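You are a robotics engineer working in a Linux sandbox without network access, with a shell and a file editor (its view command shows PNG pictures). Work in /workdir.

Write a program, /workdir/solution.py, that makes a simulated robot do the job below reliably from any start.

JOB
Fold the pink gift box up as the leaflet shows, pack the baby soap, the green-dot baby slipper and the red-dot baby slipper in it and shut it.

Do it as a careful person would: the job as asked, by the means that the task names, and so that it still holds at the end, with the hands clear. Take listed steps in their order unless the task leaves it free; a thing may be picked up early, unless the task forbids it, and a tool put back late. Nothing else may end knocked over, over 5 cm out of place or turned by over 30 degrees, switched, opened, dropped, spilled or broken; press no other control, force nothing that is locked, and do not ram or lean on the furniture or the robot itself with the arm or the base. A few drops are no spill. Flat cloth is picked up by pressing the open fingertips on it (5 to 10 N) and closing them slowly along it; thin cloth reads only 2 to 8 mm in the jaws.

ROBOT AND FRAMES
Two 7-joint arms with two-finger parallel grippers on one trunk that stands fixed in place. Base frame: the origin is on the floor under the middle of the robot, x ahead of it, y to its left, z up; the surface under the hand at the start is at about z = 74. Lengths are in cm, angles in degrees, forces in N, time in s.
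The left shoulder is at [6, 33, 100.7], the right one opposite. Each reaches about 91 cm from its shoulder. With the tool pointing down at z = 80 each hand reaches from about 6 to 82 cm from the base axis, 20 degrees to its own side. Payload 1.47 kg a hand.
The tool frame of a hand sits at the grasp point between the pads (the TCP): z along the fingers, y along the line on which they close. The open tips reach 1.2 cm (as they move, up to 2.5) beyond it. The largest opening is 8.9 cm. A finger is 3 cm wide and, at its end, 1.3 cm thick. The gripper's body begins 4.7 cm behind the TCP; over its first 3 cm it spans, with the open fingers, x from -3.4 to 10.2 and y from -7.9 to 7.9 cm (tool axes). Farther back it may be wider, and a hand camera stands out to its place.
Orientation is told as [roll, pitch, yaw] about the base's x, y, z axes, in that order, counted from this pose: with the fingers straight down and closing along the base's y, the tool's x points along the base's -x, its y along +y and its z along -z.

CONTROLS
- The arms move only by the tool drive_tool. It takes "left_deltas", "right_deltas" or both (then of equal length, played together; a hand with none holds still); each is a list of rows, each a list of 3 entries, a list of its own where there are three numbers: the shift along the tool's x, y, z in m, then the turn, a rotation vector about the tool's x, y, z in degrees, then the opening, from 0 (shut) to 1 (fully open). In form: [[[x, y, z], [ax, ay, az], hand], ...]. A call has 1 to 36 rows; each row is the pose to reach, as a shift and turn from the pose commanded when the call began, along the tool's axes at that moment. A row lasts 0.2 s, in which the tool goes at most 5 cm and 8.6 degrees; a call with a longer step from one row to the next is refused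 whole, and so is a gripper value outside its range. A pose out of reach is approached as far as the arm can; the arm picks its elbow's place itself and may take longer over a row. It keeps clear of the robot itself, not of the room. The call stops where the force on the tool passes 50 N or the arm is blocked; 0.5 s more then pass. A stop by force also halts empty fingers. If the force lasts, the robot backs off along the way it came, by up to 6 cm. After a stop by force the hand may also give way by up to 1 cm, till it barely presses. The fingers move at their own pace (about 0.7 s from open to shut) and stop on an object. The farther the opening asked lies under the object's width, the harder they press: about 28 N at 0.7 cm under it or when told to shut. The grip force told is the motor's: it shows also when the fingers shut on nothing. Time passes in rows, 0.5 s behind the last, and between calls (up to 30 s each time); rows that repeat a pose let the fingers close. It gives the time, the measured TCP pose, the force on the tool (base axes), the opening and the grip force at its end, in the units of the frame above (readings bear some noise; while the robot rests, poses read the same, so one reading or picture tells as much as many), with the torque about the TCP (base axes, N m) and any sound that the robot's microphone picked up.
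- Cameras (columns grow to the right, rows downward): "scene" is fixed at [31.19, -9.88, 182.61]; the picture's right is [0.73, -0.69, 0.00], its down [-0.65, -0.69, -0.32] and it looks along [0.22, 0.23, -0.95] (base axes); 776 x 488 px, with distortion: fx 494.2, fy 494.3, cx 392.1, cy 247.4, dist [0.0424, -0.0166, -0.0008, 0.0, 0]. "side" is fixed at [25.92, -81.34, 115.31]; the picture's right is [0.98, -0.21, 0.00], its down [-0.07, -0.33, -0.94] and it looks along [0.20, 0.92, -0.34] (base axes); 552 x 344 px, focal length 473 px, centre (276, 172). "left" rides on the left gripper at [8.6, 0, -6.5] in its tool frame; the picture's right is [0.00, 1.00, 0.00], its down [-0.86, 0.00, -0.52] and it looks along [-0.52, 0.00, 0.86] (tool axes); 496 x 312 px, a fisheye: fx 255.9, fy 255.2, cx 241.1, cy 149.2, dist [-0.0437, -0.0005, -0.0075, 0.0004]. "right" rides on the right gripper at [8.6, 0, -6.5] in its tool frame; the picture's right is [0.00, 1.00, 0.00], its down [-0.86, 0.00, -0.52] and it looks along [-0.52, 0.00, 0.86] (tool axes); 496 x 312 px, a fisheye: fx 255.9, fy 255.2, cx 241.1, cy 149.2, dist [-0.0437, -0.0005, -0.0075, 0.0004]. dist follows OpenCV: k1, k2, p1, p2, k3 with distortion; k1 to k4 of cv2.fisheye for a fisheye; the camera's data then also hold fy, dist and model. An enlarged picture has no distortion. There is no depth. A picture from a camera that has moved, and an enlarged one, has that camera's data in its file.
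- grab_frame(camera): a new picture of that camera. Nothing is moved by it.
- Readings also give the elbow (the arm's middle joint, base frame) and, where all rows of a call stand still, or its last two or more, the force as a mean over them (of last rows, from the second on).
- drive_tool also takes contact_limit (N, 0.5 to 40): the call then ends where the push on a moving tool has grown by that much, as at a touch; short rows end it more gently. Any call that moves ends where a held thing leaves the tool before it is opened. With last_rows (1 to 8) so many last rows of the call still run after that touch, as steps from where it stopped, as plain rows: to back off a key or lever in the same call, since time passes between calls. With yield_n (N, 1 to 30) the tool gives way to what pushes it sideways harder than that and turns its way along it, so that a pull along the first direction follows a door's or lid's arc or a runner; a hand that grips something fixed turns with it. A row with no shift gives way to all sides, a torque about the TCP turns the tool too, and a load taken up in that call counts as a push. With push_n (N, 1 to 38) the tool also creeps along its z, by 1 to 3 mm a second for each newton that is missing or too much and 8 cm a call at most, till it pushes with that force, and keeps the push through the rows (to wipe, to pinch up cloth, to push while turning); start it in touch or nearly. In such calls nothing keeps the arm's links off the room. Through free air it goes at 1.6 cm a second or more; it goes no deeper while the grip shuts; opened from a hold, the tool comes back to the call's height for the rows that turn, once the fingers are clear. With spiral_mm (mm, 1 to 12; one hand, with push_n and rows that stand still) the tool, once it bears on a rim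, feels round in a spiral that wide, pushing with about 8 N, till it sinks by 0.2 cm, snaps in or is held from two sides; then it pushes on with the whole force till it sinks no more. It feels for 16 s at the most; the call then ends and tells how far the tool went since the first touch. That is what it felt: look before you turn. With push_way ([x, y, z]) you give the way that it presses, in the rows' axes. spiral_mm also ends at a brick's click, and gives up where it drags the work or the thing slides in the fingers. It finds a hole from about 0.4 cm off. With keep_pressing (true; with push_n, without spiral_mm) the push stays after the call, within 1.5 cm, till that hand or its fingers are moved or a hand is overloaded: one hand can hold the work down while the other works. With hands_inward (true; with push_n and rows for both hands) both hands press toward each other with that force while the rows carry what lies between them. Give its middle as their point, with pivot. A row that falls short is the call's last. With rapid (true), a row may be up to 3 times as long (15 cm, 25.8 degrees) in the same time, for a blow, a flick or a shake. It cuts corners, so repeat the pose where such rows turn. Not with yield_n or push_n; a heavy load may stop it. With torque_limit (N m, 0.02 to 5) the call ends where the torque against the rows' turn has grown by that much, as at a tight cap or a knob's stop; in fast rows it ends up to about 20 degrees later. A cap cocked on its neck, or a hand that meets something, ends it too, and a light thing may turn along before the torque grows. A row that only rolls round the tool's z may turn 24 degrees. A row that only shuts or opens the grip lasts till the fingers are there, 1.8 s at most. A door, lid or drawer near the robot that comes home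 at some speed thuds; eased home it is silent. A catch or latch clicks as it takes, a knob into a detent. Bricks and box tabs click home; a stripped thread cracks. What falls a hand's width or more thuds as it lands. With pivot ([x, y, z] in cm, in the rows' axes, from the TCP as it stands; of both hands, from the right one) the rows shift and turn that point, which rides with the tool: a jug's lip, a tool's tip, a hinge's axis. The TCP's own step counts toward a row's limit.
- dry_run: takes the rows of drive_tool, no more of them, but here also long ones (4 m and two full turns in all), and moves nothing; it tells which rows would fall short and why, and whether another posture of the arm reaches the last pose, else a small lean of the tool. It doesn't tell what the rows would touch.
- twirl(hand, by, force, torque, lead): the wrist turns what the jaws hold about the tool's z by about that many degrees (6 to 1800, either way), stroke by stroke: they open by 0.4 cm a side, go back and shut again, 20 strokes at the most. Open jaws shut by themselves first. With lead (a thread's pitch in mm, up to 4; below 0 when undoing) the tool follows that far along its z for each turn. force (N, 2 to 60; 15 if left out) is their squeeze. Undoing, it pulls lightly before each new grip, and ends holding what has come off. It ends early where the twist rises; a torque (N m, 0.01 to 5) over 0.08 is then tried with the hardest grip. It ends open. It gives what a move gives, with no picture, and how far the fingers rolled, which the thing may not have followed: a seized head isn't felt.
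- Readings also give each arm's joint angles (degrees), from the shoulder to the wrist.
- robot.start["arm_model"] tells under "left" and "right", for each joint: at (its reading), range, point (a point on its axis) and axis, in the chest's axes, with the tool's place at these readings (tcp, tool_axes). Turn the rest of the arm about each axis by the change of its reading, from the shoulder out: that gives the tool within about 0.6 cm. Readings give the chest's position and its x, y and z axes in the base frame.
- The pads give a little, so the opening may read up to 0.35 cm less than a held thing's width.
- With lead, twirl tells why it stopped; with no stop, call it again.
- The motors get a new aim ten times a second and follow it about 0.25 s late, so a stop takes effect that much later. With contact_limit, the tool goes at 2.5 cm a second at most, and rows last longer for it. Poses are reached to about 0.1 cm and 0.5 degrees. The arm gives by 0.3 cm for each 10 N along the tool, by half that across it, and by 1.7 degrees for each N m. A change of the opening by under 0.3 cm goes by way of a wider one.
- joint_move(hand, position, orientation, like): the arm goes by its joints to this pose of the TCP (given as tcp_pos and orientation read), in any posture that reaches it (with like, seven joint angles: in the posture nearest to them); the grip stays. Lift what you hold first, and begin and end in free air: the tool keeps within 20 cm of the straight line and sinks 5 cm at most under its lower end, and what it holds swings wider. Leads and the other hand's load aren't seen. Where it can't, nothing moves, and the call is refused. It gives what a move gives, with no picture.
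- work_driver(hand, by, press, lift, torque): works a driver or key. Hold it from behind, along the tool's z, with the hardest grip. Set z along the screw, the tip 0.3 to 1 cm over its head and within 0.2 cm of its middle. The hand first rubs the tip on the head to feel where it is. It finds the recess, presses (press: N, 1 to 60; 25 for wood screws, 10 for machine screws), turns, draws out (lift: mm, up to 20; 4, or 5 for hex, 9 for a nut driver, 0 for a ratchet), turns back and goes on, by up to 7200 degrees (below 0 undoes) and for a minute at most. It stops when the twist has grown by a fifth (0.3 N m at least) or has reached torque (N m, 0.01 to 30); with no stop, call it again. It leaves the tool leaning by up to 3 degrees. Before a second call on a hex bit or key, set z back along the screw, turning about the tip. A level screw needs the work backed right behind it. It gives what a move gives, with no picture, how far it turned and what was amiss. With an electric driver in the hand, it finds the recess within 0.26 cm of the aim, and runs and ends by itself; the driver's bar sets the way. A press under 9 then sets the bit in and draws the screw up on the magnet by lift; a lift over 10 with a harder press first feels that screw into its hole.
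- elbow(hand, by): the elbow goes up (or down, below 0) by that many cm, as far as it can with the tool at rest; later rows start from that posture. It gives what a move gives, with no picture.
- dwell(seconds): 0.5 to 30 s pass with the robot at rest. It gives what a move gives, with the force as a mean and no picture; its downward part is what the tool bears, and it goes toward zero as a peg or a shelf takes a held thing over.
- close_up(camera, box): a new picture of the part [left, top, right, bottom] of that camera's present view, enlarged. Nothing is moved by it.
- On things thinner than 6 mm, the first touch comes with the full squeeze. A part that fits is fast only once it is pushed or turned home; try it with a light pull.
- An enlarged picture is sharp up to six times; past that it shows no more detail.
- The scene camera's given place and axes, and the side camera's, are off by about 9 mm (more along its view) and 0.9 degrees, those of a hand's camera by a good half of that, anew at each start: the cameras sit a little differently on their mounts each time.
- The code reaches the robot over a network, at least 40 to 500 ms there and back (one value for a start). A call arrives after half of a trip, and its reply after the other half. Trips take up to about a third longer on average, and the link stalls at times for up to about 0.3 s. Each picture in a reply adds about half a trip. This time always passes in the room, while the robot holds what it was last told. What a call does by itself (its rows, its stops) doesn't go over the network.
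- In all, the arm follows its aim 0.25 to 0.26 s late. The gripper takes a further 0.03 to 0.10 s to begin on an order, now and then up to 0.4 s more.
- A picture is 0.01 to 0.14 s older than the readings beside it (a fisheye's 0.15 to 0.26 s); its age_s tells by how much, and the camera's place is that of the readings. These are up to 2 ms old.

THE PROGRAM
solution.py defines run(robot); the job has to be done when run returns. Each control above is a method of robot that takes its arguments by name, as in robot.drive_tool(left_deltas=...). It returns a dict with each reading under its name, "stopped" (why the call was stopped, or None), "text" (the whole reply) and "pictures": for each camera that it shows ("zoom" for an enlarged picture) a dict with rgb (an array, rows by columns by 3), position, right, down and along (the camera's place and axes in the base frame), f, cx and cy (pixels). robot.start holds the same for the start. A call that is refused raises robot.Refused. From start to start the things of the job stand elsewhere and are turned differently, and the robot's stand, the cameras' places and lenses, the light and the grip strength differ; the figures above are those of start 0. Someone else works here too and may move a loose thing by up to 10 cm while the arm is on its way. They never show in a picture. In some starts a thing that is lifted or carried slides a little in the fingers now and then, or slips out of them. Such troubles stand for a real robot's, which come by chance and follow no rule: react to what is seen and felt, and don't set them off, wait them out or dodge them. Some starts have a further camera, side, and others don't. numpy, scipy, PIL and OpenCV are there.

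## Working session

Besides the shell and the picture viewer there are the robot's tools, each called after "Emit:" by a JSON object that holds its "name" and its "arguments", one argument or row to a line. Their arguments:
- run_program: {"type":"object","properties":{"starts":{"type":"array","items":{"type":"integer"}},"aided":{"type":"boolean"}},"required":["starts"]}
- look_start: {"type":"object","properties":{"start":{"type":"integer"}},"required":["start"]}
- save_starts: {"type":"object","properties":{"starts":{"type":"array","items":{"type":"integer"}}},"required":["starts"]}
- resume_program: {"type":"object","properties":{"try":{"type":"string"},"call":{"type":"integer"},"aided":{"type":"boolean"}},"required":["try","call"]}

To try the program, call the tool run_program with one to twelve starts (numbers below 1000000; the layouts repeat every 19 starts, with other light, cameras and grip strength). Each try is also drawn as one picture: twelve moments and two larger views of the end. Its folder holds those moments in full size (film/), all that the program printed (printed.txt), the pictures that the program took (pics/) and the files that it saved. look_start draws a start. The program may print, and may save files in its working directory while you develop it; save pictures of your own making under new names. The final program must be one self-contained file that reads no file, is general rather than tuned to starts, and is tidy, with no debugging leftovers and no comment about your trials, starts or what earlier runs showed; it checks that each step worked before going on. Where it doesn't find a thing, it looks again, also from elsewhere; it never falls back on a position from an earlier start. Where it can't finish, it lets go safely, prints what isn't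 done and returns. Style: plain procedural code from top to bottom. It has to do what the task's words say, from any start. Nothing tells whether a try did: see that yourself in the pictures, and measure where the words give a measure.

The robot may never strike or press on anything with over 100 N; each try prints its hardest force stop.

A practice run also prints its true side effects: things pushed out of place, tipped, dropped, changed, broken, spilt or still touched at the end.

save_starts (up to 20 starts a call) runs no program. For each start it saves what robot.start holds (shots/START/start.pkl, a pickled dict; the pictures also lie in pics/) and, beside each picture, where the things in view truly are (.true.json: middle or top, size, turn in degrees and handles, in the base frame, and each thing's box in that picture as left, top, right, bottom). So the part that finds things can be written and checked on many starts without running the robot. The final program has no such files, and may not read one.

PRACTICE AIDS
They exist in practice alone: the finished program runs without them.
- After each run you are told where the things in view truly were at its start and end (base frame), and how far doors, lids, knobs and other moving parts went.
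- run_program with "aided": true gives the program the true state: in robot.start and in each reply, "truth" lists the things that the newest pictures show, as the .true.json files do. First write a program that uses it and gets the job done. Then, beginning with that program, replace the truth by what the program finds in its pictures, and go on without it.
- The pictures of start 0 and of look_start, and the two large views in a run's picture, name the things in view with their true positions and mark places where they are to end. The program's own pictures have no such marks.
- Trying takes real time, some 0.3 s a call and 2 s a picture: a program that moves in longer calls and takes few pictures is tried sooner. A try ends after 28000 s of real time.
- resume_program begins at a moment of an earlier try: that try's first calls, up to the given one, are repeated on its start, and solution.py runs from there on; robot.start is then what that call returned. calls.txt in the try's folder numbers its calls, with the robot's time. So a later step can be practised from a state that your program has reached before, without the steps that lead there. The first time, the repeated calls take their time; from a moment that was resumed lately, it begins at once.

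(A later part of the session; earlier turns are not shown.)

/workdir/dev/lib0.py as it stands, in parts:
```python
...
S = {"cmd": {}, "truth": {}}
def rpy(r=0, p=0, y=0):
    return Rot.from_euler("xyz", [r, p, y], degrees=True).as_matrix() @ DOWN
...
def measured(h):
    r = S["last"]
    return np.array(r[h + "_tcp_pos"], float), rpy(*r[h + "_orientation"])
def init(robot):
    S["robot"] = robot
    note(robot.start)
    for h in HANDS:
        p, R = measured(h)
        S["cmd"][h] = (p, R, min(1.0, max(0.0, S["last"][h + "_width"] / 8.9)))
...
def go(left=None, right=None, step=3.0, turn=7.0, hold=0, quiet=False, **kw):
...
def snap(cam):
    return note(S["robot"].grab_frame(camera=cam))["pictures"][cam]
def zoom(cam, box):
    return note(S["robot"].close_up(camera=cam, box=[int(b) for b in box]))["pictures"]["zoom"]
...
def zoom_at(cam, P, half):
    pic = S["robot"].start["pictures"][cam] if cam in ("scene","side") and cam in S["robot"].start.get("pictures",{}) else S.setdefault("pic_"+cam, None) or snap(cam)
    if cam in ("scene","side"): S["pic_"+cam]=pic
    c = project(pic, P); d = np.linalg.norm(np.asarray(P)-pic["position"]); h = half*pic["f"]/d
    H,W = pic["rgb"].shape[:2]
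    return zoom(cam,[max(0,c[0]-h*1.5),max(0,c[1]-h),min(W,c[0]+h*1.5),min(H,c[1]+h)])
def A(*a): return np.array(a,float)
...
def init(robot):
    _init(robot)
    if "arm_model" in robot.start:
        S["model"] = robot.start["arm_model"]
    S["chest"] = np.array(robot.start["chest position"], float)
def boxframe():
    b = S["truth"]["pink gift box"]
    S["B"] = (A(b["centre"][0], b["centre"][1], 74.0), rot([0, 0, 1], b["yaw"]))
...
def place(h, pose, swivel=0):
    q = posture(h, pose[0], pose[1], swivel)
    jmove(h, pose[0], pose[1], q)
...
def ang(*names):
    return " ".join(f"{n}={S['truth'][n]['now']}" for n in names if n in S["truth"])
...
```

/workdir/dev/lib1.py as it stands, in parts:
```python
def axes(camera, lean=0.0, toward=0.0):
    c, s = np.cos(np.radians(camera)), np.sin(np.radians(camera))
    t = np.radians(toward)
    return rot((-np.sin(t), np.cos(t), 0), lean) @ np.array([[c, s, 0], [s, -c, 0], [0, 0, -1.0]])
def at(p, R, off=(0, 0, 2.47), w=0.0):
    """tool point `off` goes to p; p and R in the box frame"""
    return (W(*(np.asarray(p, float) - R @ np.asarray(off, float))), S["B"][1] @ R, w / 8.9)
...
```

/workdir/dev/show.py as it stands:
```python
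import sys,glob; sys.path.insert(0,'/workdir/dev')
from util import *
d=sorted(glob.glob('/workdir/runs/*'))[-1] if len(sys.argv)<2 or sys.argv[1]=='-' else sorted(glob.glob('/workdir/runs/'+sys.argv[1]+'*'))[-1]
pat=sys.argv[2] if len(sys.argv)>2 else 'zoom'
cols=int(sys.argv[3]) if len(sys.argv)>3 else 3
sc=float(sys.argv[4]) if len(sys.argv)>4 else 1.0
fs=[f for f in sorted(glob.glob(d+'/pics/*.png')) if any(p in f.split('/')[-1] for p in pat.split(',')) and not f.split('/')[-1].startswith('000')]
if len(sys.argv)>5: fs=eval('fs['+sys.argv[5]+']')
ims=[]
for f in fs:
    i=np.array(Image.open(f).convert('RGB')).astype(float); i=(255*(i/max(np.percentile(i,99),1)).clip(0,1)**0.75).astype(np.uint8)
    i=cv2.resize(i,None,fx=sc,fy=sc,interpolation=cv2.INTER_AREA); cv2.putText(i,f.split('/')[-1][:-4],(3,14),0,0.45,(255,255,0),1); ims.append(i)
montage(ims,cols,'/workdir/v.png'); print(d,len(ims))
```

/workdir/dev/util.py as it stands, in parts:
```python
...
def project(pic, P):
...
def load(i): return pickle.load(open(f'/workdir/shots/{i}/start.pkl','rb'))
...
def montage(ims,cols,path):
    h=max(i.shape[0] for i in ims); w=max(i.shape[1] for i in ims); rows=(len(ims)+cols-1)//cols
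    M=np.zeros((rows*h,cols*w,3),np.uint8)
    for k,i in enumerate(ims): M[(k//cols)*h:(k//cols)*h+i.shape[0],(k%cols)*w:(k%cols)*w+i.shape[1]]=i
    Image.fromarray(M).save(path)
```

Emit:
{"name": "run_program", "arguments": {
  "starts": [2]
}}

```text
start 2: the program ran to its end; ended at 41 s after 96 calls; force stops 0; side effects: none; picture: runs/026_start2/film.png
truly, at the start (base frame, cm): pink gift box middle [53.6, 5.8, 74.1], turned -99.0 degrees; baby soap middle [64.2, 40.0, 75.2], turned -30.0 degrees; pink gift box inside top [54.0, 5.7, 74.3], turned -99.0 degrees; green-dot baby slipper middle [51.3, 41.8, 75.6], turned -12.0 degrees; red-dot baby slipper middle [59.0, -25.1, 75.6], turned -81.0 degrees; pink gift box left inner wall middle [56.9, 26.1, 74.1], turned to 0.0 degrees (shut 90.0, open 0.0); pink gift box right front ear middle [42.5, -5.8, 74.1], turned to -0.0 degrees (shut 90.0, open 0.0); pink gift box left wall top middle [56.4, 22.8, 74.1], turned to 0.0 degrees (shut 90.0, open 0.0); pink gift box right outer wall middle [51.3, -8.0, 74.1], turned to 0.0 degrees (shut 90.0, open 0.0); pink gift box right wall top middle [50.8, -11.3, 74.1], turned to 0.0 degrees (shut 90.0, open 0.0); pink gift box left front ear middle [46.8, 20.3, 74.1], turned to -0.0 degrees (shut 90.0, open 0.0); pink gift box right inner wall middle [50.2, -14.6, 74.1], turned to 0.0 degrees (shut 90.0, open 0.0); pink gift box left outer wall middle [55.8, 19.5, 74.1], turned to 0.0 degrees (shut 90.0, open 0.0); pink gift box front wall middle [44.5, 7.2, 74.1], turned to 0.0 degrees (shut 90.0, open 0.0); pink gift box right back ear middle [60.4, -8.8, 74.1], turned to 0.0 degrees (shut 90.0, open 0.0); pink gift box left back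 ear middle [64.7, 17.4, 74.1], turned to 0.0 degrees (shut 90.0, open 0.0)
truly, at the end (base frame, cm): pink gift box middle [53.6, 5.8, 74.1], turned -99.0 degrees; baby soap middle [64.2, 40.0, 75.2], turned -30.0 degrees; pink gift box inside top [54.0, 5.7, 74.3], turned -99.0 degrees; green-dot baby slipper middle [51.3, 41.8, 75.6], turned -12.0 degrees; red-dot baby slipper middle [59.0, -25.1, 75.6], turned -81.0 degrees; pink gift box left front ear middle [46.8, 20.3, 74.1], turned to -0.0 degrees (shut 90.0, open 0.0); pink gift box front wall middle [44.5, 7.2, 74.1], turned to 0.0 degrees (shut 90.0, open 0.0); pink gift box left outer wall middle [55.8, 19.5, 74.1], turned to 0.0 degrees (shut 90.0, open 0.0); pink gift box left wall top middle [56.4, 22.8, 74.1], turned to 0.0 degrees (shut 90.0, open 0.0); pink gift box right front ear middle [42.5, -5.8, 74.1], turned to -0.0 degrees (shut 90.0, open 0.0); pink gift box right wall top middle [50.8, -11.3, 74.1], turned to 0.0 degrees (shut 90.0, open 0.0); pink gift box right inner wall middle [50.2, -14.6, 74.1], turned to 0.0 degrees (shut 90.0, open 0.0); pink gift box right outer wall middle [51.3, -8.0, 74.1], turned to 0.0 degrees (shut 90.0, open 0.0); pink gift box left inner wall middle [56.9, 26.1, 74.1], turned to 0.0 degrees (shut 90.0, open 0.0); pink gift box left back ear middle [64.7, 17.4, 74.1], turned to 0.0 degrees (shut 90.0, open 0.0); pink gift box back wall middle [62.7, 4.3, 74.1], turned to -0.0 degrees (shut 90.0, open 0.0)
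truly, parts that move: pink gift box left inner wall turns from 90 (shut) to 0 (open) degrees: 0 at the start, 0 to 0 on the way, 0 at the end; pink gift box right front ear turns from 90 (shut) to 0 (open) degrees: -0 at the start, -0 to -0 on the way, -0 at the end; pink gift box left wall top turns from 90 (shut) to 0 (open) degrees: 0 at the start, 0 to 0 on the way, 0 at the end; pink gift box right outer wall turns from 90 (shut) to 0 (open) degrees: 0 at the start, 0 to 0 on the way, 0 at the end; pink gift box right wall top turns from 90 (shut) to 0 (open) degrees: 0 at the start, 0 to 0 on the way, 0 at the end; pink gift box left front ear turns from 90 (shut) to 0 (open) degrees: -0 at the start, -0 to -0 on the way, -0 at the end; pink gift box right inner wall turns from 90 (shut) to 0 (open) degrees: 0 at the start, 0 to 0 on the way, 0 at the end; pink gift box left outer wall turns from 90 (shut) to 0 (open) degrees: 0 at the start, 0 to 0 on the way, 0 at the end
solution.py:237: UserWarning: Gimbal lock detected. Setting third angle to zero since it is not possible to uniquely determine all angles.
  place('right',at((22,0,8),RP))
+x 0:None? 2:None? 4:None? 6:None? 8:None? 10:None? 12:None? 14:None? 16:3.0 18:4.0 21:4.5 24:5.0 28:4.5
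-x 0:None? 2:None? 4:None? 6:None? 8:None? 10:None? 12:None? 14:None? 16:3.0 18:4.0 21:4.5 24:5.0 28:4.5
y 0:None? 2:None? 4:None? 6:None? 8:None? 10:None? 12:None? 14:None? 16:3.0 18:4.0 21:4.5 24:5.0 28:4.5
y open 0:None? 2:None? 4:None? 6:None? 8:None? 10:None? 12:None? 14:None? 16:3.0 18:4.0 21:4.5 24:5.0 28:4.5
diag+ 0:None? 2:None? 4:None? 6:None? 8:None? 10:None? 12:None? 14:None? 16:3.0 18:4.0 21:4.5 24:5.0 28:4.5
diag- 0:None? 2:None? 4:None? 6:None? 8:None? 10:None? 12:None? 14:None? 16:3.0 18:4.0 21:4.5 24:5.0 28:4.5
```

```bash
cd /workdir; ls runs/004_start5/pics runs/005_start10/pics | grep png | tr '\n' ' '; cat runs/004_start5/printed.txt | cut -c1-200 | head -20; python3 dev/show.py 004 zoom 3 0.8
```

```text
000_left.png 000_right.png 000_scene.png 000_side.png 002_zoom.png 003_zoom.png 006_zoom.png 007_zoom.png 009_zoom.png 010_zoom.png 013_right.png 014_zoom.png 000_left.png 000_right.png 000_scene.png 000_side.png 002_zoom.png 003_zoom.png 006_zoom.png 007_zoom.png 009_zoom.png 010_zoom.png 013_right.png 014_zoom.png 026_zoom.png 028_zoom.png 030_zoom.png 033_zoom.png 035_zoom.png [ -2.23 -71.95 105.39] [ 0.59  0.78 -0.23] 53.03595306309074
[ 29.97 -29.16  92.86]
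  t=2.6 left p=[ 41.97  32.43 104.15] err=[ 1.97 -2.57 -5.85] ang=0.8 F=[-1.2  0.3  0.1] w=0.0 stop=stopped in row 7 (left hand): the arm was blocked (forearm on something outside); the commanded pose
  t=2.6 right p=[ 37.62 -18.64  98.4 ] err=[ 7.65 10.52  5.54] ang=18.8 F=[-0.7  0.5 -0.6] w=0.01 stop=stopped in row 7 (left hand): the arm was blocked (forearm on something outside); the commanded p
  t=6.3 right p=[ 30.09 -29.18  92.86] err=[ 0.12 -0.02 -0.  ] ang=0.5 F=[ 0.7 -0.1  0.5] w=0.01 stop=None
  t=9.0 right p=[ 30.09 -29.19  92.86] err=[ 0.12 -0.03 -0.  ] ang=0.2 F=[ 0.6 -0.7  0.4] w=8.89 stop=None
  t=12.2 right p=[ 53.7   -7.82 105.69] err=[-12.3  -10.82  -6.31] ang=20.4 F=[ 0.4 -0.7  0.9] w=8.89 stop=None
  t=15.8 right p=[49.07  3.71 78.25] err=[ 0.07 -0.29 -0.25] ang=0.2 F=[ 0.1 -0.7 -0.9] w=0.0 stop=None
  t=19.0 right p=[49.08  3.66 76.74] err=[ 0.08 -0.34  1.24] ang=0.2 F=[-0.1 -0.7  0.2] w=0.0 stop=stopped in row 13 (right hand): the force on the tool changed by as much as was asked; the commanded 
time: 20.1
left_tcp_pos: [41.96, 32.4, 104.15]
left_orientation: [0.7, 0.1, -0.3]
left_contact_force: [-0.3, -0.1, 0.2]
left_mean force: [0.26, 0.29, -0.13]
left_ft_torque: [-0.01, 0.03, 0.02]
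left_width: 0.0
left_gripper_force: 19.9
left_joint angles: [46.5, -29.8, -35.8, 126.6, -17.9, 79.2, -162.2]
left_elbow: [0.78, 43.01, 128.16]
right_tcp_pos: [49.08, 3.66, 76.75]
/workdir/runs/004_start5 7
```

View /workdir/v.png

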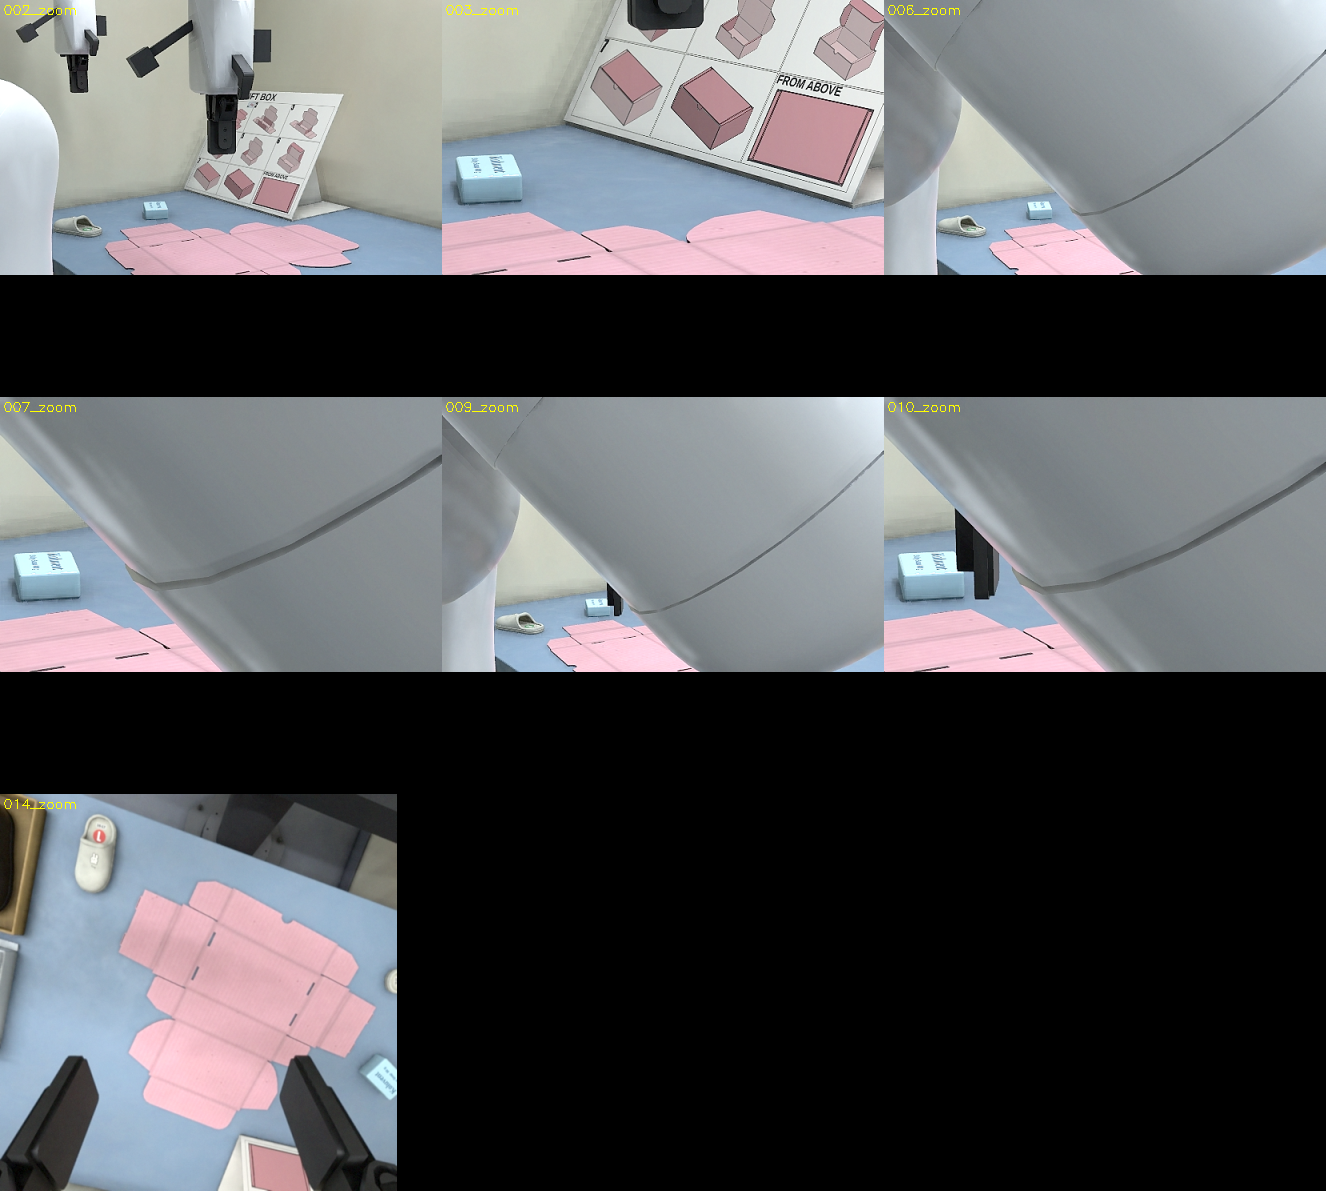

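```bash
cd /workdir/dev; cat > e1.py <<'EOF'
import pickle
def run(robot):
    init(robot); boxframe(); out=[]
    place('right',(A(45,-35,110),rpy(0,0,180),0))
    p=A(45,-20,100); c=np.array(robot.start['pictures']['side']['position'])
    d=p+A(0,0,6)-c; d/=np.linalg.norm(d); z=A(0,0,-1); z=z-d*(z@d); z/=np.linalg.norm(z)
    for name,x in (('front',-d),('side',np.cross(z,d)*np.sign(np.cross(z,d)[0]))):
        R=np.c_[x,np.cross(z,x),z]
        for o in (0,1):
            go(right=(p,R,o),hold=5,quiet=True)
            out.append((name,o,measured('right'),zoom_at('side',p+A(0,0,8),14)))
    go(right=(A(45,-40,110),rpy(0,0,180),1),quiet=True)
    for P in ((-12,-3),(12,-3),(0,18),(0,5)):
        R=axes(90,31,-90); h=26 if P!=(0,5) else 40
        pose=at((P[0],P[1],h),R,(8.6,0,-6.5),8.9)
        if P==(-12,-3): place('left',pose)
        go(left=pose,hold=3,quiet=True)
        out.append(('blank',0,None,snap('left'))); out.append(('blankz',0,None,zoom('left',[70,0,412,215])))
    pickle.dump((out,S['B']),open('hand.pkl','wb'))
EOF
cat lib0.py lib1.py e1.py > ../solution.py
```

```text
(no output)
```

Emit:
{"name": "run_program", "arguments": {
  "starts": [10],
  "aided": true
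}}

```text
start 10: the program ran to its end; ended at 44 s after 23 calls; force stops 0; side effects: none; picture: runs/027_start10/film.png
truly, at the start (base frame, cm): pink gift box middle [45.3, 6.1, 74.1], turned -95.0 degrees; baby soap middle [54.7, 40.9, 75.2], turned -145.0 degrees; pink gift box inside top [45.7, 6.1, 74.3], turned -95.0 degrees; green-dot baby slipper middle [39.3, 36.2, 75.6], turned -107.0 degrees; red-dot baby slipper middle [48.8, -22.9, 75.6], turned -85.0 degrees; pink gift box left inner wall middle [47.1, 26.7, 74.1], turned to 0.0 degrees (shut 90.0, open 0.0); pink gift box right outer wall middle [44.1, -7.7, 74.1], turned to 0.0 degrees (shut 90.0, open 0.0); pink gift box right wall top middle [43.7, -11.1, 74.1], turned to 0.0 degrees (shut 90.0, open 0.0); pink gift box left wall top middle [46.8, 23.3, 74.1], turned to 0.0 degrees (shut 90.0, open 0.0); pink gift box right inner wall middle [43.5, -14.4, 74.1], turned to 0.0 degrees (shut 90.0, open 0.0); pink gift box right back ear middle [53.1, -7.9, 74.1], turned to 0.0 degrees (shut 90.0, open 0.0); pink gift box left front ear middle [37.4, 20.1, 74.1], turned to -0.0 degrees (shut 90.0, open 0.0); pink gift box left outer wall middle [46.5, 20.0, 74.1], turned to 0.0 degrees (shut 90.0, open 0.0); pink gift box right front ear middle [35.1, -6.2, 74.1], turned to -0.0 degrees (shut 90.0, open 0.0); pink gift box back wall middle [54.5, 5.3, 74.1], turned to -0.0 degrees (shut 90.0, open 0.0); pink gift box right lid wing middle [62.5, -7.4, 74.1], turned to 0.0 degrees (shut 90.0, open 0.0)
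truly, at the end (base frame, cm): pink gift box middle [45.3, 6.1, 74.1], turned -95.0 degrees; baby soap middle [54.7, 40.9, 75.2], turned -145.0 degrees; pink gift box inside top [45.7, 6.1, 74.3], turned -95.0 degrees; green-dot baby slipper middle [39.3, 36.2, 75.6], turned -107.0 degrees; red-dot baby slipper middle [48.8, -22.9, 75.6], turned -85.0 degrees; pink gift box back wall middle [54.5, 5.3, 74.1], turned to -0.0 degrees (shut 90.0, open 0.0); pink gift box front wall middle [36.2, 6.9, 74.1], turned to 0.0 degrees (shut 90.0, open 0.0); pink gift box left outer wall middle [46.5, 20.0, 74.1], turned to 0.0 degrees (shut 90.0, open 0.0); pink gift box right outer wall middle [44.1, -7.7, 74.1], turned to 0.0 degrees (shut 90.0, open 0.0); pink gift box left back ear middle [55.5, 18.5, 74.1], turned to 0.0 degrees (shut 90.0, open 0.0); pink gift box right back ear middle [53.1, -7.9, 74.1], turned to 0.0 degrees (shut 90.0, open 0.0); small left-foot black cat slipper middle [43.8, -36.1, 77.0], turned 94.0 degrees; pink gift box left front ear middle [37.4, 20.1, 74.1], turned to -0.0 degrees (shut 90.0, open 0.0); pink gift box right front ear middle [35.1, -6.2, 74.1], turned to -0.0 degrees (shut 90.0, open 0.0); pink gift box lid middle [63.5, 4.5, 74.1], turned to -0.0 degrees (shut 90.0, open 0.0); pink gift box left wall top middle [46.8, 23.3, 74.1], turned to 0.0 degrees (shut 90.0, open 0.0)
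truly, parts that move: pink gift box left inner wall turns from 90 (shut) to 0 (open) degrees: 0 at the start, 0 to 0 on the way, 0 at the end; pink gift box right outer wall turns from 90 (shut) to 0 (open) degrees: 0 at the start, 0 to 0 on the way, 0 at the end; pink gift box right wall top turns from 90 (shut) to 0 (open) degrees: 0 at the start, 0 to 0 on the way, 0 at the end; pink gift box left wall top turns from 90 (shut) to 0 (open) degrees: 0 at the start, 0 to 0 on the way, 0 at the end; pink gift box right inner wall turns from 90 (shut) to 0 (open) degrees: 0 at the start, 0 to 0 on the way, 0 at the end; pink gift box right back ear turns from 90 (shut) to 0 (open) degrees: 0 at the start, 0 to 0 on the way, 0 at the end; pink gift box left front ear turns from 90 (shut) to 0 (open) degrees: -0 at the start, -0 to -0 on the way, -0 at the end; pink gift box left outer wall turns from 90 (shut) to 0 (open) degrees: 0 at the start, 0 to 0 on the way, 0 at the end
```

```bash
cd /workdir; cat > dev/t1.py <<'EOF'
import sys; sys.path.insert(0,'/workdir/dev')
from util import *
f=glob.glob('/workdir/runs/027*/**/hand.pkl',recursive=True)[0]
out,B=pickle.load(open(f,'rb')); ims=[]
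res=0.045
for name,o,m,pic in out[:4]:
    p,R=m; u=np.arange(-10,12,res) if name=='side' else np.arange(-9,9,res); v=np.arange(-22,4,res)
    U,V=np.meshgrid(u,v); a=R[:,0] if name=='side' else R[:,1]
    P=p+U[...,None]*a+V[...,None]*R[:,2]
    uv=project(pic,P).astype(np.float32)
    i=cv2.remap(pic['rgb'],uv[...,0]-0.5,uv[...,1]-0.5,cv2.INTER_CUBIC).astype(float); i=(255*(i/200).clip(0,1)**0.55).astype(np.uint8)
    for x in range(-10,12,2):
        k=int((x-u[0])/res); cv2.line(i,(k,0),(k,i.shape[0]),(255,0,0) if x==0 else (0,200,0),1); cv2.putText(i,str(x),(k+2,12),0,0.4,(0,0,255),1)
    for y in range(-22,4,2):
        k=int((y-v[0])/res); cv2.line(i,(0,k),(i.shape[1],k),(255,0,0) if y==0 else (0,200,0),1); cv2.putText(i,str(y),(2,k-2),0,0.4,(0,0,255),1)
    ims.append(i)
Image.fromarray(np.concatenate(ims,1)).save('/workdir/v.png')
EOF
python3 dev/t1.py
```

```text
(no output)
```

View /workdir/v.png

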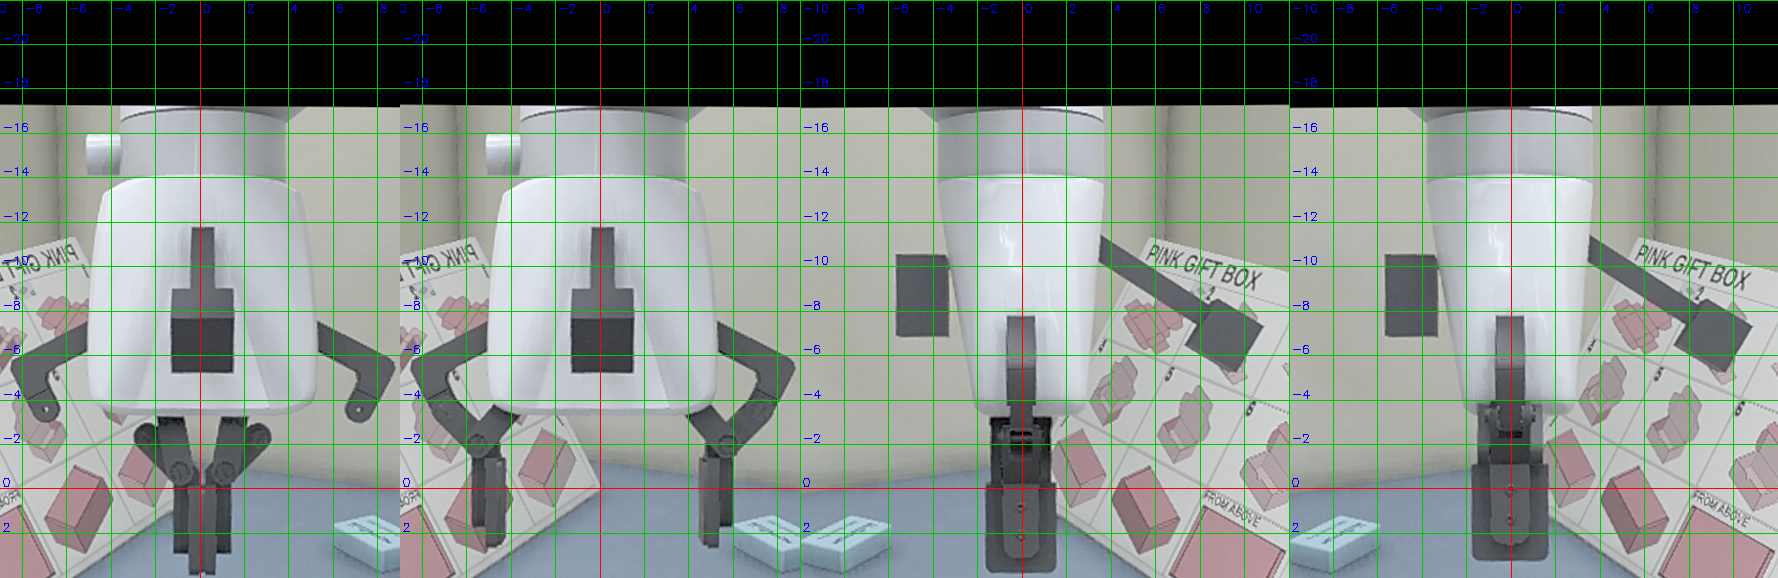

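```bash
cd /workdir; cat > dev/t1.py <<'EOF'
import sys; sys.path.insert(0,'/workdir/dev')
from util import *
f=glob.glob('/workdir/runs/027*/**/hand.pkl',recursive=True)[0]
out,B=pickle.load(open(f,'rb')); ims=[]
res=0.03
def view(pic,x0,x1,y0,y1):
    u=np.arange(x0,x1,res); v=np.arange(y1,y0,-res); U,V=np.meshgrid(u,v)
    P=B[0]+np.stack([U,V,U*0+0.25],-1)@B[1].T
    uv=project(pic,P).astype(np.float32)
    i=cv2.remap(pic['rgb'],uv[...,0]-0.5,uv[...,1]-0.5,cv2.INTER_CUBIC).astype(float); i=(255*(i/np.percentile(i,99)).clip(0,1)**0.9).astype(np.uint8)
    j=i.copy()
    for x in range(int(x0),int(x1)+1):
        k=int((x-x0)/res); cv2.line(j,(k,0),(k,i.shape[0]),(255,255,0),1)
    for y in range(int(y0),int(y1)+1):
        k=int((y1-y)/res); cv2.line(j,(0,k),(i.shape[1],k),(255,255,0),1)
    i=cv2.addWeighted(i,0.75,j,0.25,0)
    for x in range(int(x0),int(x1)+1,2): cv2.putText(i,str(x),(int((x-x0)/res)+2,12),0,0.4,(0,0,0),1)
    for y in range(int(y0),int(y1)+1,2): cv2.putText(i,str(y),(2,int((y1-y)/res)-2),0,0.4,(0,0,0),1)
    return i
montage([view(out[7][3],-2,26,-14,14),view(out[9][3],-4,18,6,32)],2,'/workdir/v.png')
EOF
python3 dev/t1.py
```

```text
(no output)
```

View /workdir/v.png

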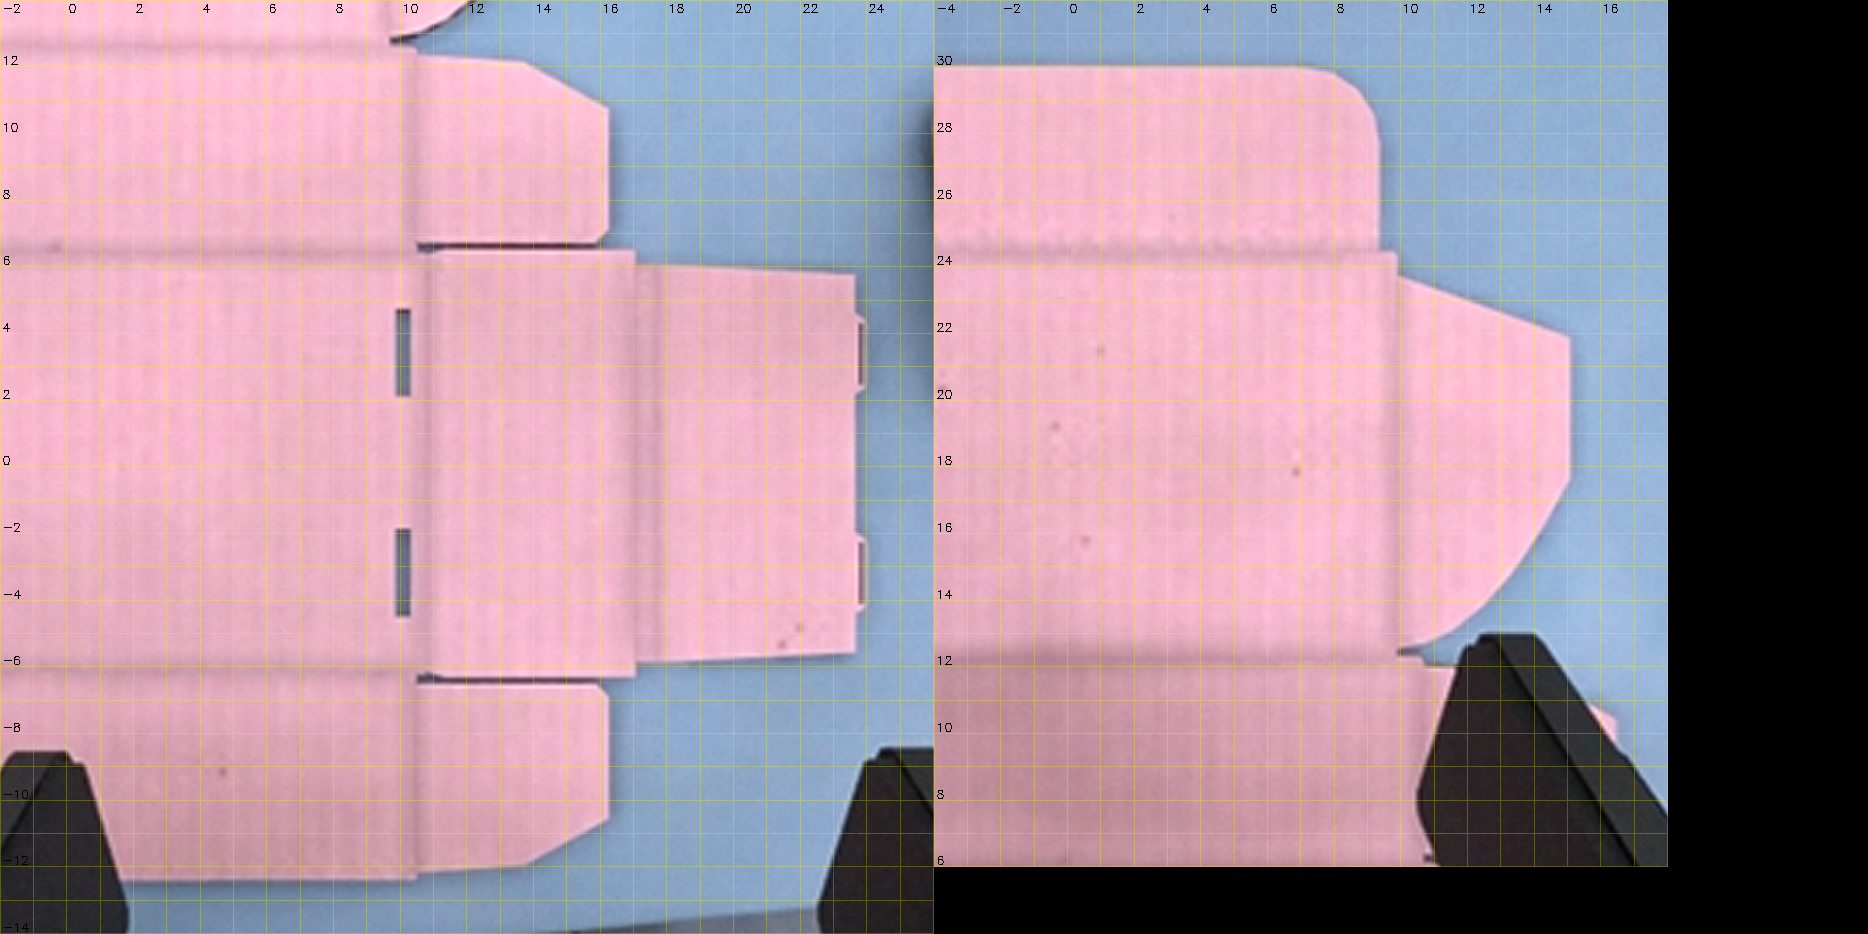

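```bash
cd /workdir/dev; cat > core.py <<'EOF'
from collections import namedtuple
from types import SimpleNamespace

import cv2
import numpy as np
from scipy.spatial.transform import Rotation

Pose = namedtuple("Pose", "p R width")
HANDS = ("left", "right")
UP = np.array([0.0, 0.0, 1.0])
DOWN = np.diag([-1.0, 1.0, -1.0])
OPEN = 8.9
CARD = 0.28
S = SimpleNamespace(robot=None, read={}, aim={}, table=74.0, box=None)


class Trouble(Exception):
    """A step of the job did not work."""


def vec(*values):
    return np.array(values, float)


def cs(degrees):
    return np.cos(np.radians(degrees)), np.sin(np.radians(degrees))


def turn(axis, degrees):
    axis = np.asarray(axis, float)
    return Rotation.from_rotvec(axis / np.linalg.norm(axis) * np.radians(degrees)).as_matrix()


def axes(camera, lean=0.0, toward=0.0):
    """Tool axes: fingers down, camera at a bearing, then the wrist leant toward another bearing."""
    c, s = cs(camera)
    return turn((-cs(toward)[1], cs(toward)[0], 0), lean) @ np.array([[c, s, 0], [s, -c, 0], [0, 0, -1.0]])


def reach(width):
    """How far the fingertips stand out beyond the TCP at an opening."""
    return 1.25 + 5.5 * (np.sqrt(1 - (width / 11.15 - 0.1487) ** 2) - 0.7644)


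def tip_at(point, R, width=0.0, finger=0):
    """Pose with the middle of the tips, or the inner tip edge of one finger (+1 or -1), at a point."""
    return Pose(np.asarray(point, float) - R @ vec(0, finger * width / 2, reach(width)), R, width)


TIP_SHAPE = np.array([(side * (1.1 + 0.45 * cs(a)[0]), y, 0.45 * (cs(a)[1] - 1)) for side in (-1, 1) for y in (0, 0.62)
                      for a in range(0, 91, 15)] + [(side * 0.6, 1.33, -0.8) for side in (-1, 1)])


def touching(point, normal, R, width=0.0, fingers=(-1, 1)):
    """Pose at which the fingertips just touch a face, given by a point on it and its outward normal."""
    shape = np.concatenate([TIP_SHAPE * (1, f, 1) + (0, f * width / 2, reach(width)) for f in fingers]) @ R.T
    depth = -shape @ np.asarray(normal, float)
    weight = np.exp((depth - depth.max()) / 0.2)
    spot = weight @ shape / weight.sum()
    spot -= np.asarray(normal, float) * (depth.max() + spot @ normal)
    return Pose(np.asarray(point, float) - spot, R, width)


def shifted(pose, x=0.0, y=0.0, z=0.0):
    return Pose(pose.p + (x, y, z), pose.R, pose.width)


def mirrored(pose, side):
    """The pose as it is for side +1, or its mirror image across the box's middle for side -1."""
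    return Pose(pose.p * (side, 1, 1), np.diag([side, 1, 1.0]) @ pose.R @ np.diag([1.0, side, 1]), pose.width)


def on_box(pose):
    """A pose given in the box's frame, in the base frame."""
    R = turn(UP, S.box[2])
    return Pose(vec(S.box[0], S.box[1], S.table) + R @ pose.p, R @ pose.R, pose.width)


def note(reply):
    if "time" in reply:
        S.read = {key: value for key, value in S.read.items() if "mean force" not in key}
        S.read.update({key: value for key, value in reply.items() if key != "pictures"})
    return reply


def measured(hand):
    R = Rotation.from_euler("xyz", S.read[hand + "_orientation"], degrees=True).as_matrix() @ DOWN
    return Pose(vec(*S.read[hand + "_tcp_pos"]), R, S.read[hand + "_width"])


def force(hand):
    return vec(*S.read.get(hand + "_mean force", S.read[hand + "_contact_force"]))


def angle_between(a, b):
    return np.degrees(Rotation.from_matrix(a.T @ b).magnitude())


def blend(a, b, share):
    rotation = Rotation.from_matrix(a.R.T @ b.R).as_rotvec()
    return Pose(a.p + (b.p - a.p) * share, a.R @ Rotation.from_rotvec(rotation * share).as_matrix(), b.width)


def drive(ways, step=3.5, swing=7.5, rest=0, **options):
    """Lead the hands through lists of poses in the base frame, by at most step cm and swing degrees a row."""
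    rows = {hand: [] for hand in ways}
    here = {hand: S.aim[hand] for hand in ways}
    for i in range(max(len(way) for way in ways.values())):
        there = {hand: way[min(i, len(way) - 1)] for hand, way in ways.items()}
        count = max(max(np.linalg.norm(there[h].p - here[h].p) / step, angle_between(here[h].R, there[h].R) / swing) for h in ways)
        count = max(1, int(np.ceil(count - 1e-6)))
        for hand in ways:
            rows[hand] += [blend(here[hand], there[hand], (k + 1) / count) for k in range(count)]
        here = there
    rows = {hand: way + way[-1:] * rest for hand, way in rows.items()}
    total = len(next(iter(rows.values())))
    for part in np.array_split(np.arange(total), -(-total // 36)):
        deltas = {}
        for hand in ways:
            p, R, _ = S.aim[hand]
            deltas[hand + "_deltas"] = [[(R.T @ (row.p - p) / 100).tolist(), Rotation.from_matrix(R.T @ row.R).as_rotvec(degrees=True).tolist(),
                                         float(np.clip(row.width / OPEN, 0, 1))] for row in (rows[hand][i] for i in part)]
        reply = note(S.robot.drive_tool(**deltas, **options))
        short = [key for key in reply if "out of reach" in key]
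        for hand in HANDS:
            if hand in ways:
                S.aim[hand] = rows[hand][part[-1]]
            if (reply["stopped"] and (hand in ways or hand in reply["stopped"])) or any(key.startswith(hand) for key in short):
                S.aim[hand] = measured(hand)._replace(width=S.aim[hand].width)
        if reply["stopped"] or short:
            return reply["stopped"] or reply[short[0]]
    return None


def move(hand, poses, **options):
    """Lead one hand through poses given in the box's frame."""
    poses = [poses] if isinstance(poses, Pose) else poses
    stopped = drive({hand: [on_box(pose) for pose in poses]}, **options)
    if stopped:
        raise Trouble(f"the {hand} hand was stopped: {stopped}")


def arm_chain(hand, joints):
    """The tool's place and axes, and a point on and the direction of each joint's axis."""
    model = S.robot.start["arm_model"][hand] if "arm_model" in S.robot.start else S.model[hand]
    R, t, points, directions = np.eye(3), vec(*S.read["chest position"]), [], []
    for axis, point, change in zip(model["axis"], model["point"], np.asarray(joints) - model["at"]):
        points.append(R @ point + t)
        directions.append(R @ axis)
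        step = turn(axis, change)
        R, t = R @ step, t + R @ (point - step @ point)
    return R @ model["tcp"] + t, R @ np.array(model["tool_axes"]).T, np.array(points), np.array(directions)


def posture(hand, pose):
    """Joint angles that reach a pose with the elbow up."""
    side = 1 if hand == "right" else -1
    wrist = pose.p - 22 * pose.R[:, 2] - vec(6, -33 * side, 0)
    limits = vec(170, 112, 170, 178, 170, 172, 170)
    found = []
    for roll in (0, 110, -110):
        joints = vec(side * np.degrees(np.arctan2(wrist[1], wrist[0])), 0, 0, 90, 0, 80, roll)
        for i in range(50):
            p, R, points, directions = arm_chain(hand, joints)
            error = np.r_[pose.p - p, 20 * Rotation.from_matrix(pose.R @ R.T).as_rotvec()]
            J = np.r_[np.cross(directions, p - points).T, 20 * directions.T]
            change = np.degrees(J.T @ np.linalg.solve(J @ J.T + 0.5 * np.eye(6), error))
            if i < 42:
                free = np.linalg.svd(J)[2][-1]
                change -= 0.3 * free * (free @ (vec(0, 0, 1, 0, 0.15, 0, 0) * joints))
            joints = np.clip(joints + change * min(1, 15 / (np.abs(change).max() + 1e-9)), -limits, limits)
        found.append((100 * np.linalg.norm(error) + np.abs(joints) @ (0, 0, 1, 0, 0.2, 0, 0.1), joints))
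    return min(found, key=lambda entry: entry[0])[1]


def swing_to(hand, pose):
    """Go by the joints to a pose in the base frame, with the elbow up."""
    angles = Rotation.from_matrix(pose.R @ DOWN.T).as_euler("xyz", degrees=True)
    reply = note(S.robot.joint_move(hand=hand, position=pose.p.tolist(), orientation=angles.tolist(), like=posture(hand, pose).tolist()))
    S.aim[hand] = (measured(hand) if reply["stopped"] else pose)._replace(width=S.aim[hand].width)
    if reply["stopped"]:
        raise Trouble(f"the {hand} arm was stopped: {reply['stopped']}")


def press(hand, pose, newtons):
    """Come down on the card at a touching pose and press it to the table without pulling it sideways."""
    move(hand, [shifted(pose, z=1.0), shifted(pose, z=0.2)], step=1.5)
    target, offset = on_box(pose), vec(0, 0, -0.4)
    for last in (False, False, True):
        stopped = drive({hand: [shifted(target, *offset)]}, step=0.3, rest=2)
        if stopped:
            raise Trouble(f"the {hand} hand was stopped: {stopped}")
        push = force(hand)
        if not last:
            offset += (push[0] / 16, push[1] / 16, np.clip((push[2] - newtons) / 22, -0.6, 0.6))
EOF
cat > geo.py <<'EOF'
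import numpy as np, cv2
from scipy.spatial import cKDTree
from core import *
from PIL import Image
def mir(P,s): return [(s*x,y) for x,y in P]
def panels():
    L=[('floor',None,None,None,[(-10.83,-6.15),(10.83,-6.15),(10.83,6.15),(-10.83,6.15)]),
       ('front','floor',(0,-6.15),(-1,0),[(-10.5,-6.15),(10.5,-6.15),(10.5,-12.24),(-10.5,-12.24)]),
       ('back','floor',(0,6.15),(1,0),[(-10.5,6.15),(10.5,6.15),(10.5,12.24),(-10.5,12.24)]),
       ('lid','back',(0,12.24),(1,0),[(-9.7,12.24),(9.7,12.24),(9.7,24.2),(-9.7,24.2)]),
       ('tuck','lid',(0,24.2),(1,0),[(-9.25,24.2),(9.25,24.2),(9.25,27.6),(8.6,29.0),(7.1,29.66),(-7.1,29.66),(-8.6,29.0),(-9.25,27.6)])]
    ear=[(10.5,6.47),(15.65,6.47),(16,6.85),(16,10.4),(13.6,11.8),(10.5,12.03)]
    for s,n in ((1,'R'),(-1,'L')):
        L+=[(n+'bear','back',(s*10.5,0),(0,-s),mir(ear,s)),(n+'fear','front',(s*10.5,0),(0,-s),[(s*x,-y) for x,y in ear]),
            (n+'wing','lid',(s*9.7,0),(0,-s),mir([(9.7,12.4),(10.8,12.65),(12,13.4),(13.1,14.5),(14.1,16),(14.9,17.5),(14.9,21.7),(9.7,23.5)],s)),
            (n+'outer','floor',(s*10.83,0),(0,-s),mir([(10.83,-6.28),(16.92,-6.28),(16.92,6.28),(10.83,6.28)],s)),
            (n+'top',n+'outer',(s*16.92,0),(0,-s),mir([(16.92,-5.85),(17.6,-5.85),(17.6,5.85),(16.92,5.85)],s)),
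            (n+'inner',n+'top',(s*17.6,0),(0,-s),mir([(17.6,-5.85),(23.5,-5.55),(23.5,5.55),(17.6,5.85)],s))]
    return L
PAN=panels()
def frames(ang):
    T={}
    for n,par,p,a,P in PAN:
        if par is None:
            R=turn((1,0,0),-ang.get('tilt',0)); c=vec(0,6.15,0); T[n]=(R,c-R@c+vec(0,0,0.14)); continue
        R0,t0=T[par]; R=turn((*a,0),ang.get(n,0)); c=vec(*p,0); T[n]=(R0@R,t0+R0@(c-R@c))
    return T
def boxpts(c,h,R=np.eye(3),d=0.35):
    g=[np.linspace(-x,x,max(2,int(2*x/d)+1)) for x in h]; P=np.stack(np.meshgrid(*g,indexing='ij'),-1).reshape(-1,3)
    P=P[(np.abs(np.abs(P)-h)<1e-9).any(1)]; return P@R.T+c
def link(a,b,hx,r):
    a=vec(0,*a); b=vec(0,*b); d=b-a; l=np.linalg.norm(d); d/=l
    return boxpts((a+b)/2,vec(hx,r,l/2+r*0.7),np.c_[vec(1,0,0),np.cross(d,vec(1,0,0)),d])
_c={}
def hand(w):
    w=round(w,1)
    if w in _c: return _c[w]
    r=reach(w); H={}
    for s,n in ((1,'+'),(-1,'-')):
        p=boxpts(vec(0,s*(w/2+0.31),r-2.05),vec(1.55,0.31,2.05),d=0.2); k=(np.abs(p[:,0])>1.1)&(p[:,2]>r-0.45)&(np.hypot(np.abs(p[:,0])-1.1,p[:,2]-r+0.45)>0.46)
        H['pad'+n]=np.r_[p[~k],boxpts(vec(0,s*(w/2+0.97),r-2.45),vec(0.8,0.36,1.65),d=0.25)]
        H['link'+n]=np.r_[link((s*(w/2+0.9),r-4.6),(s*(w/2+2.5),r-6.2),0.7,0.62),link((s*(w/2+0.9),r-4.6),(s*2.0,-7.5),1.4,0.55)]
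        H['knuckle'+n]=np.r_[link((s*5.2,-8.3),(s*7.9,-6.9),0.7,0.55),link((s*7.9,-6.9),(s*7.0,-5.0),0.7,0.55)]
    B=[]; t=np.radians(np.arange(0,360,6))
    for z in np.arange(-4.7,-15.6,-0.5):
        hx=2.2+(-4.7-z)/10.8*1.6; hy=5.1-max(0,-z-11)*0.17; e=4-(-4.7-z)/10.8*1.5
        k=(np.abs(np.cos(t))**e+np.abs(np.sin(t))**e)**(-1/e)
        for f in ([1] if z<-4.8 else [0.2,0.4,0.6,0.8,1]): B.append(np.c_[f*hx*k*np.cos(t),f*hy*k*np.sin(t),t*0+z])
    for z in np.arange(-15.6,-27,-0.6): B.append(np.c_[(3.8+(z<-18.5)*0.6)*np.cos(t),(3.8+(z<-18.5)*0.6)*np.sin(t),t*0+z])
    H['body']=np.concatenate(B)
    H['sbox']=boxpts(vec(-4.45,0,-10.1),vec(1.2,1.4,1.9))
    Rc=turn((0,1,0),-31)
    H['cam']=np.r_[boxpts(vec(9.2,0,-7.9),vec(1.25,1.25,1.25),Rc),boxpts(vec(5.9,0,-10.3),vec(3,0.5,0.5),turn((0,1,0),-36))]
    _c[w]=H; return H
def cloud(pose): return {k:v@pose.R.T+pose.p for k,v in hand(pose.width).items()}
def polydist(P,poly):
    poly=np.array(poly,float); a=poly; b=np.roll(poly,-1,0); d=b-a
    t=np.clip(((P[:,None,:2]-a)*d).sum(-1)/(d*d).sum(-1),0,1); q=np.linalg.norm(P[:,None,:2]-a-t[...,None]*d,axis=-1).min(1)
    c=d[:,0]*(P[:,None,1]-a[:,1])-d[:,1]*(P[:,None,0]-a[:,0]); ins=(c>=0).all(1)|(c<=0).all(1)
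    return np.hypot(np.where(ins,0,q),np.maximum(np.abs(P[:,2])-0.14,0))
def check(ang,left=None,right=None,lim=0.9,hlim=2.0,tag=''):
    T=frames(ang); out=[]; C={h:cloud(p) for h,p in (('L',left),('R',right)) if p is not None}
    for h,c in C.items():
        for k,P in c.items():
            if P[:,2].min()<lim and not k.startswith('pad') or P[:,2].min()<-0.05: out.append(f"{h}.{k}/table {P[:,2].min():.1f}")
            for n,_,_,_,poly in PAN:
                R,t=T[n]; Q=(P-t)@R; Q=Q[np.abs(Q[:,2])<lim+0.2]
                if len(Q):
                    d=polydist(Q,poly).min()
                    if d<(0.3 if k.startswith('pad') else lim): out.append(f"{h}.{k}/{n} {d:.1f}")
    if len(C)==2:
        best=min((cKDTree(P).query(Q)[0].min(),k,m) for k,P in C['L'].items() for m,Q in C['R'].items())
        if best[0]<hlim: out.append(f"HANDS {best[1]}/{best[2]} {best[0]:.1f}")
    print(tag,'; '.join(out))
def draw(ang,left=None,right=None,views=((0,0),(90,0),(0,90)),c=(0,0,10),sc=8,size=380):
    T=frames(ang); ims=[]; pts=[]; col=[]
    for i,(n,_,_,_,poly) in enumerate(PAN):
        poly=np.array(poly); g=np.stack(np.meshgrid(np.arange(poly[:,0].min(),poly[:,0].max(),0.15),np.arange(poly[:,1].min(),poly[:,1].max(),0.15)),-1).reshape(-1,2); g=np.c_[g,g[:,0]*0]
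        g=g[polydist(g,poly)==0]; R,t=T[n]; pts.append(g@R.T+t); col.append(np.tile(vec(250,120+(i*37)%90,150+(i*53)%70),(len(g),1)))
    for p,k in ((left,vec(60,150,60)),(right,vec(70,100,200))):
        if p is not None:
            for j,(m,P) in enumerate(cloud(p).items()): pts.append(P); col.append(np.tile(k*(0.6+0.13*(j%5)),(len(P),1)))
    P=np.concatenate(pts)-c; col=np.concatenate(col).clip(0,255)
    for az,el in views:
        Q=P@turn(UP,az)@turn((1,0,0),-el); o=np.argsort(-Q[:,1]); im=np.full((size,size,3),255,np.uint8)
        u=(size/2+Q[o,0]*sc).astype(int); v=(size/2-Q[o,2]*sc).astype(int); k=(u>1)&(v>1)&(u<size-2)&(v<size-2)
        uu=(u[k,None]+[0,1,0,1]).ravel(); vv=(v[k,None]+[0,0,1,1]).ravel(); im[vv,uu]=np.repeat(col[o][k],4,0)
        ims.append(im)
    return np.concatenate(ims,1)
def save(rows): Image.fromarray(np.concatenate(rows,0)).save('/workdir/v.png')
EOF
cat > t2.py <<'EOF'
from geo import *
h=touching((3.5+0.55,2.8,0.28),UP,axes(-20,50,160))
r=tip_at((4,-10.33,3.19),axes(0,2.5,-90),8.9,1)
check({'front':34},h,r,hlim=9)
h=touching((3.5,2.5,0.28),UP,axes(-20,50,160))
check({},h,tip_at((4,-12.1,0),axes(0,2.5,-90),8.9,1),hlim=9)
save([draw({'front':34},h,r)])
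EOF
python3 t2.py
```

```text
 L.pad+/floor 0.1; L.pad-/floor 0.1; R.pad+/front 0.0; HANDS cam/knuckle- 1.3
 L.pad+/floor 0.1; L.pad-/floor 0.1; R.pad+/front 0.0; R.pad-/floor 0.1; HANDS link+/link- 2.8
```

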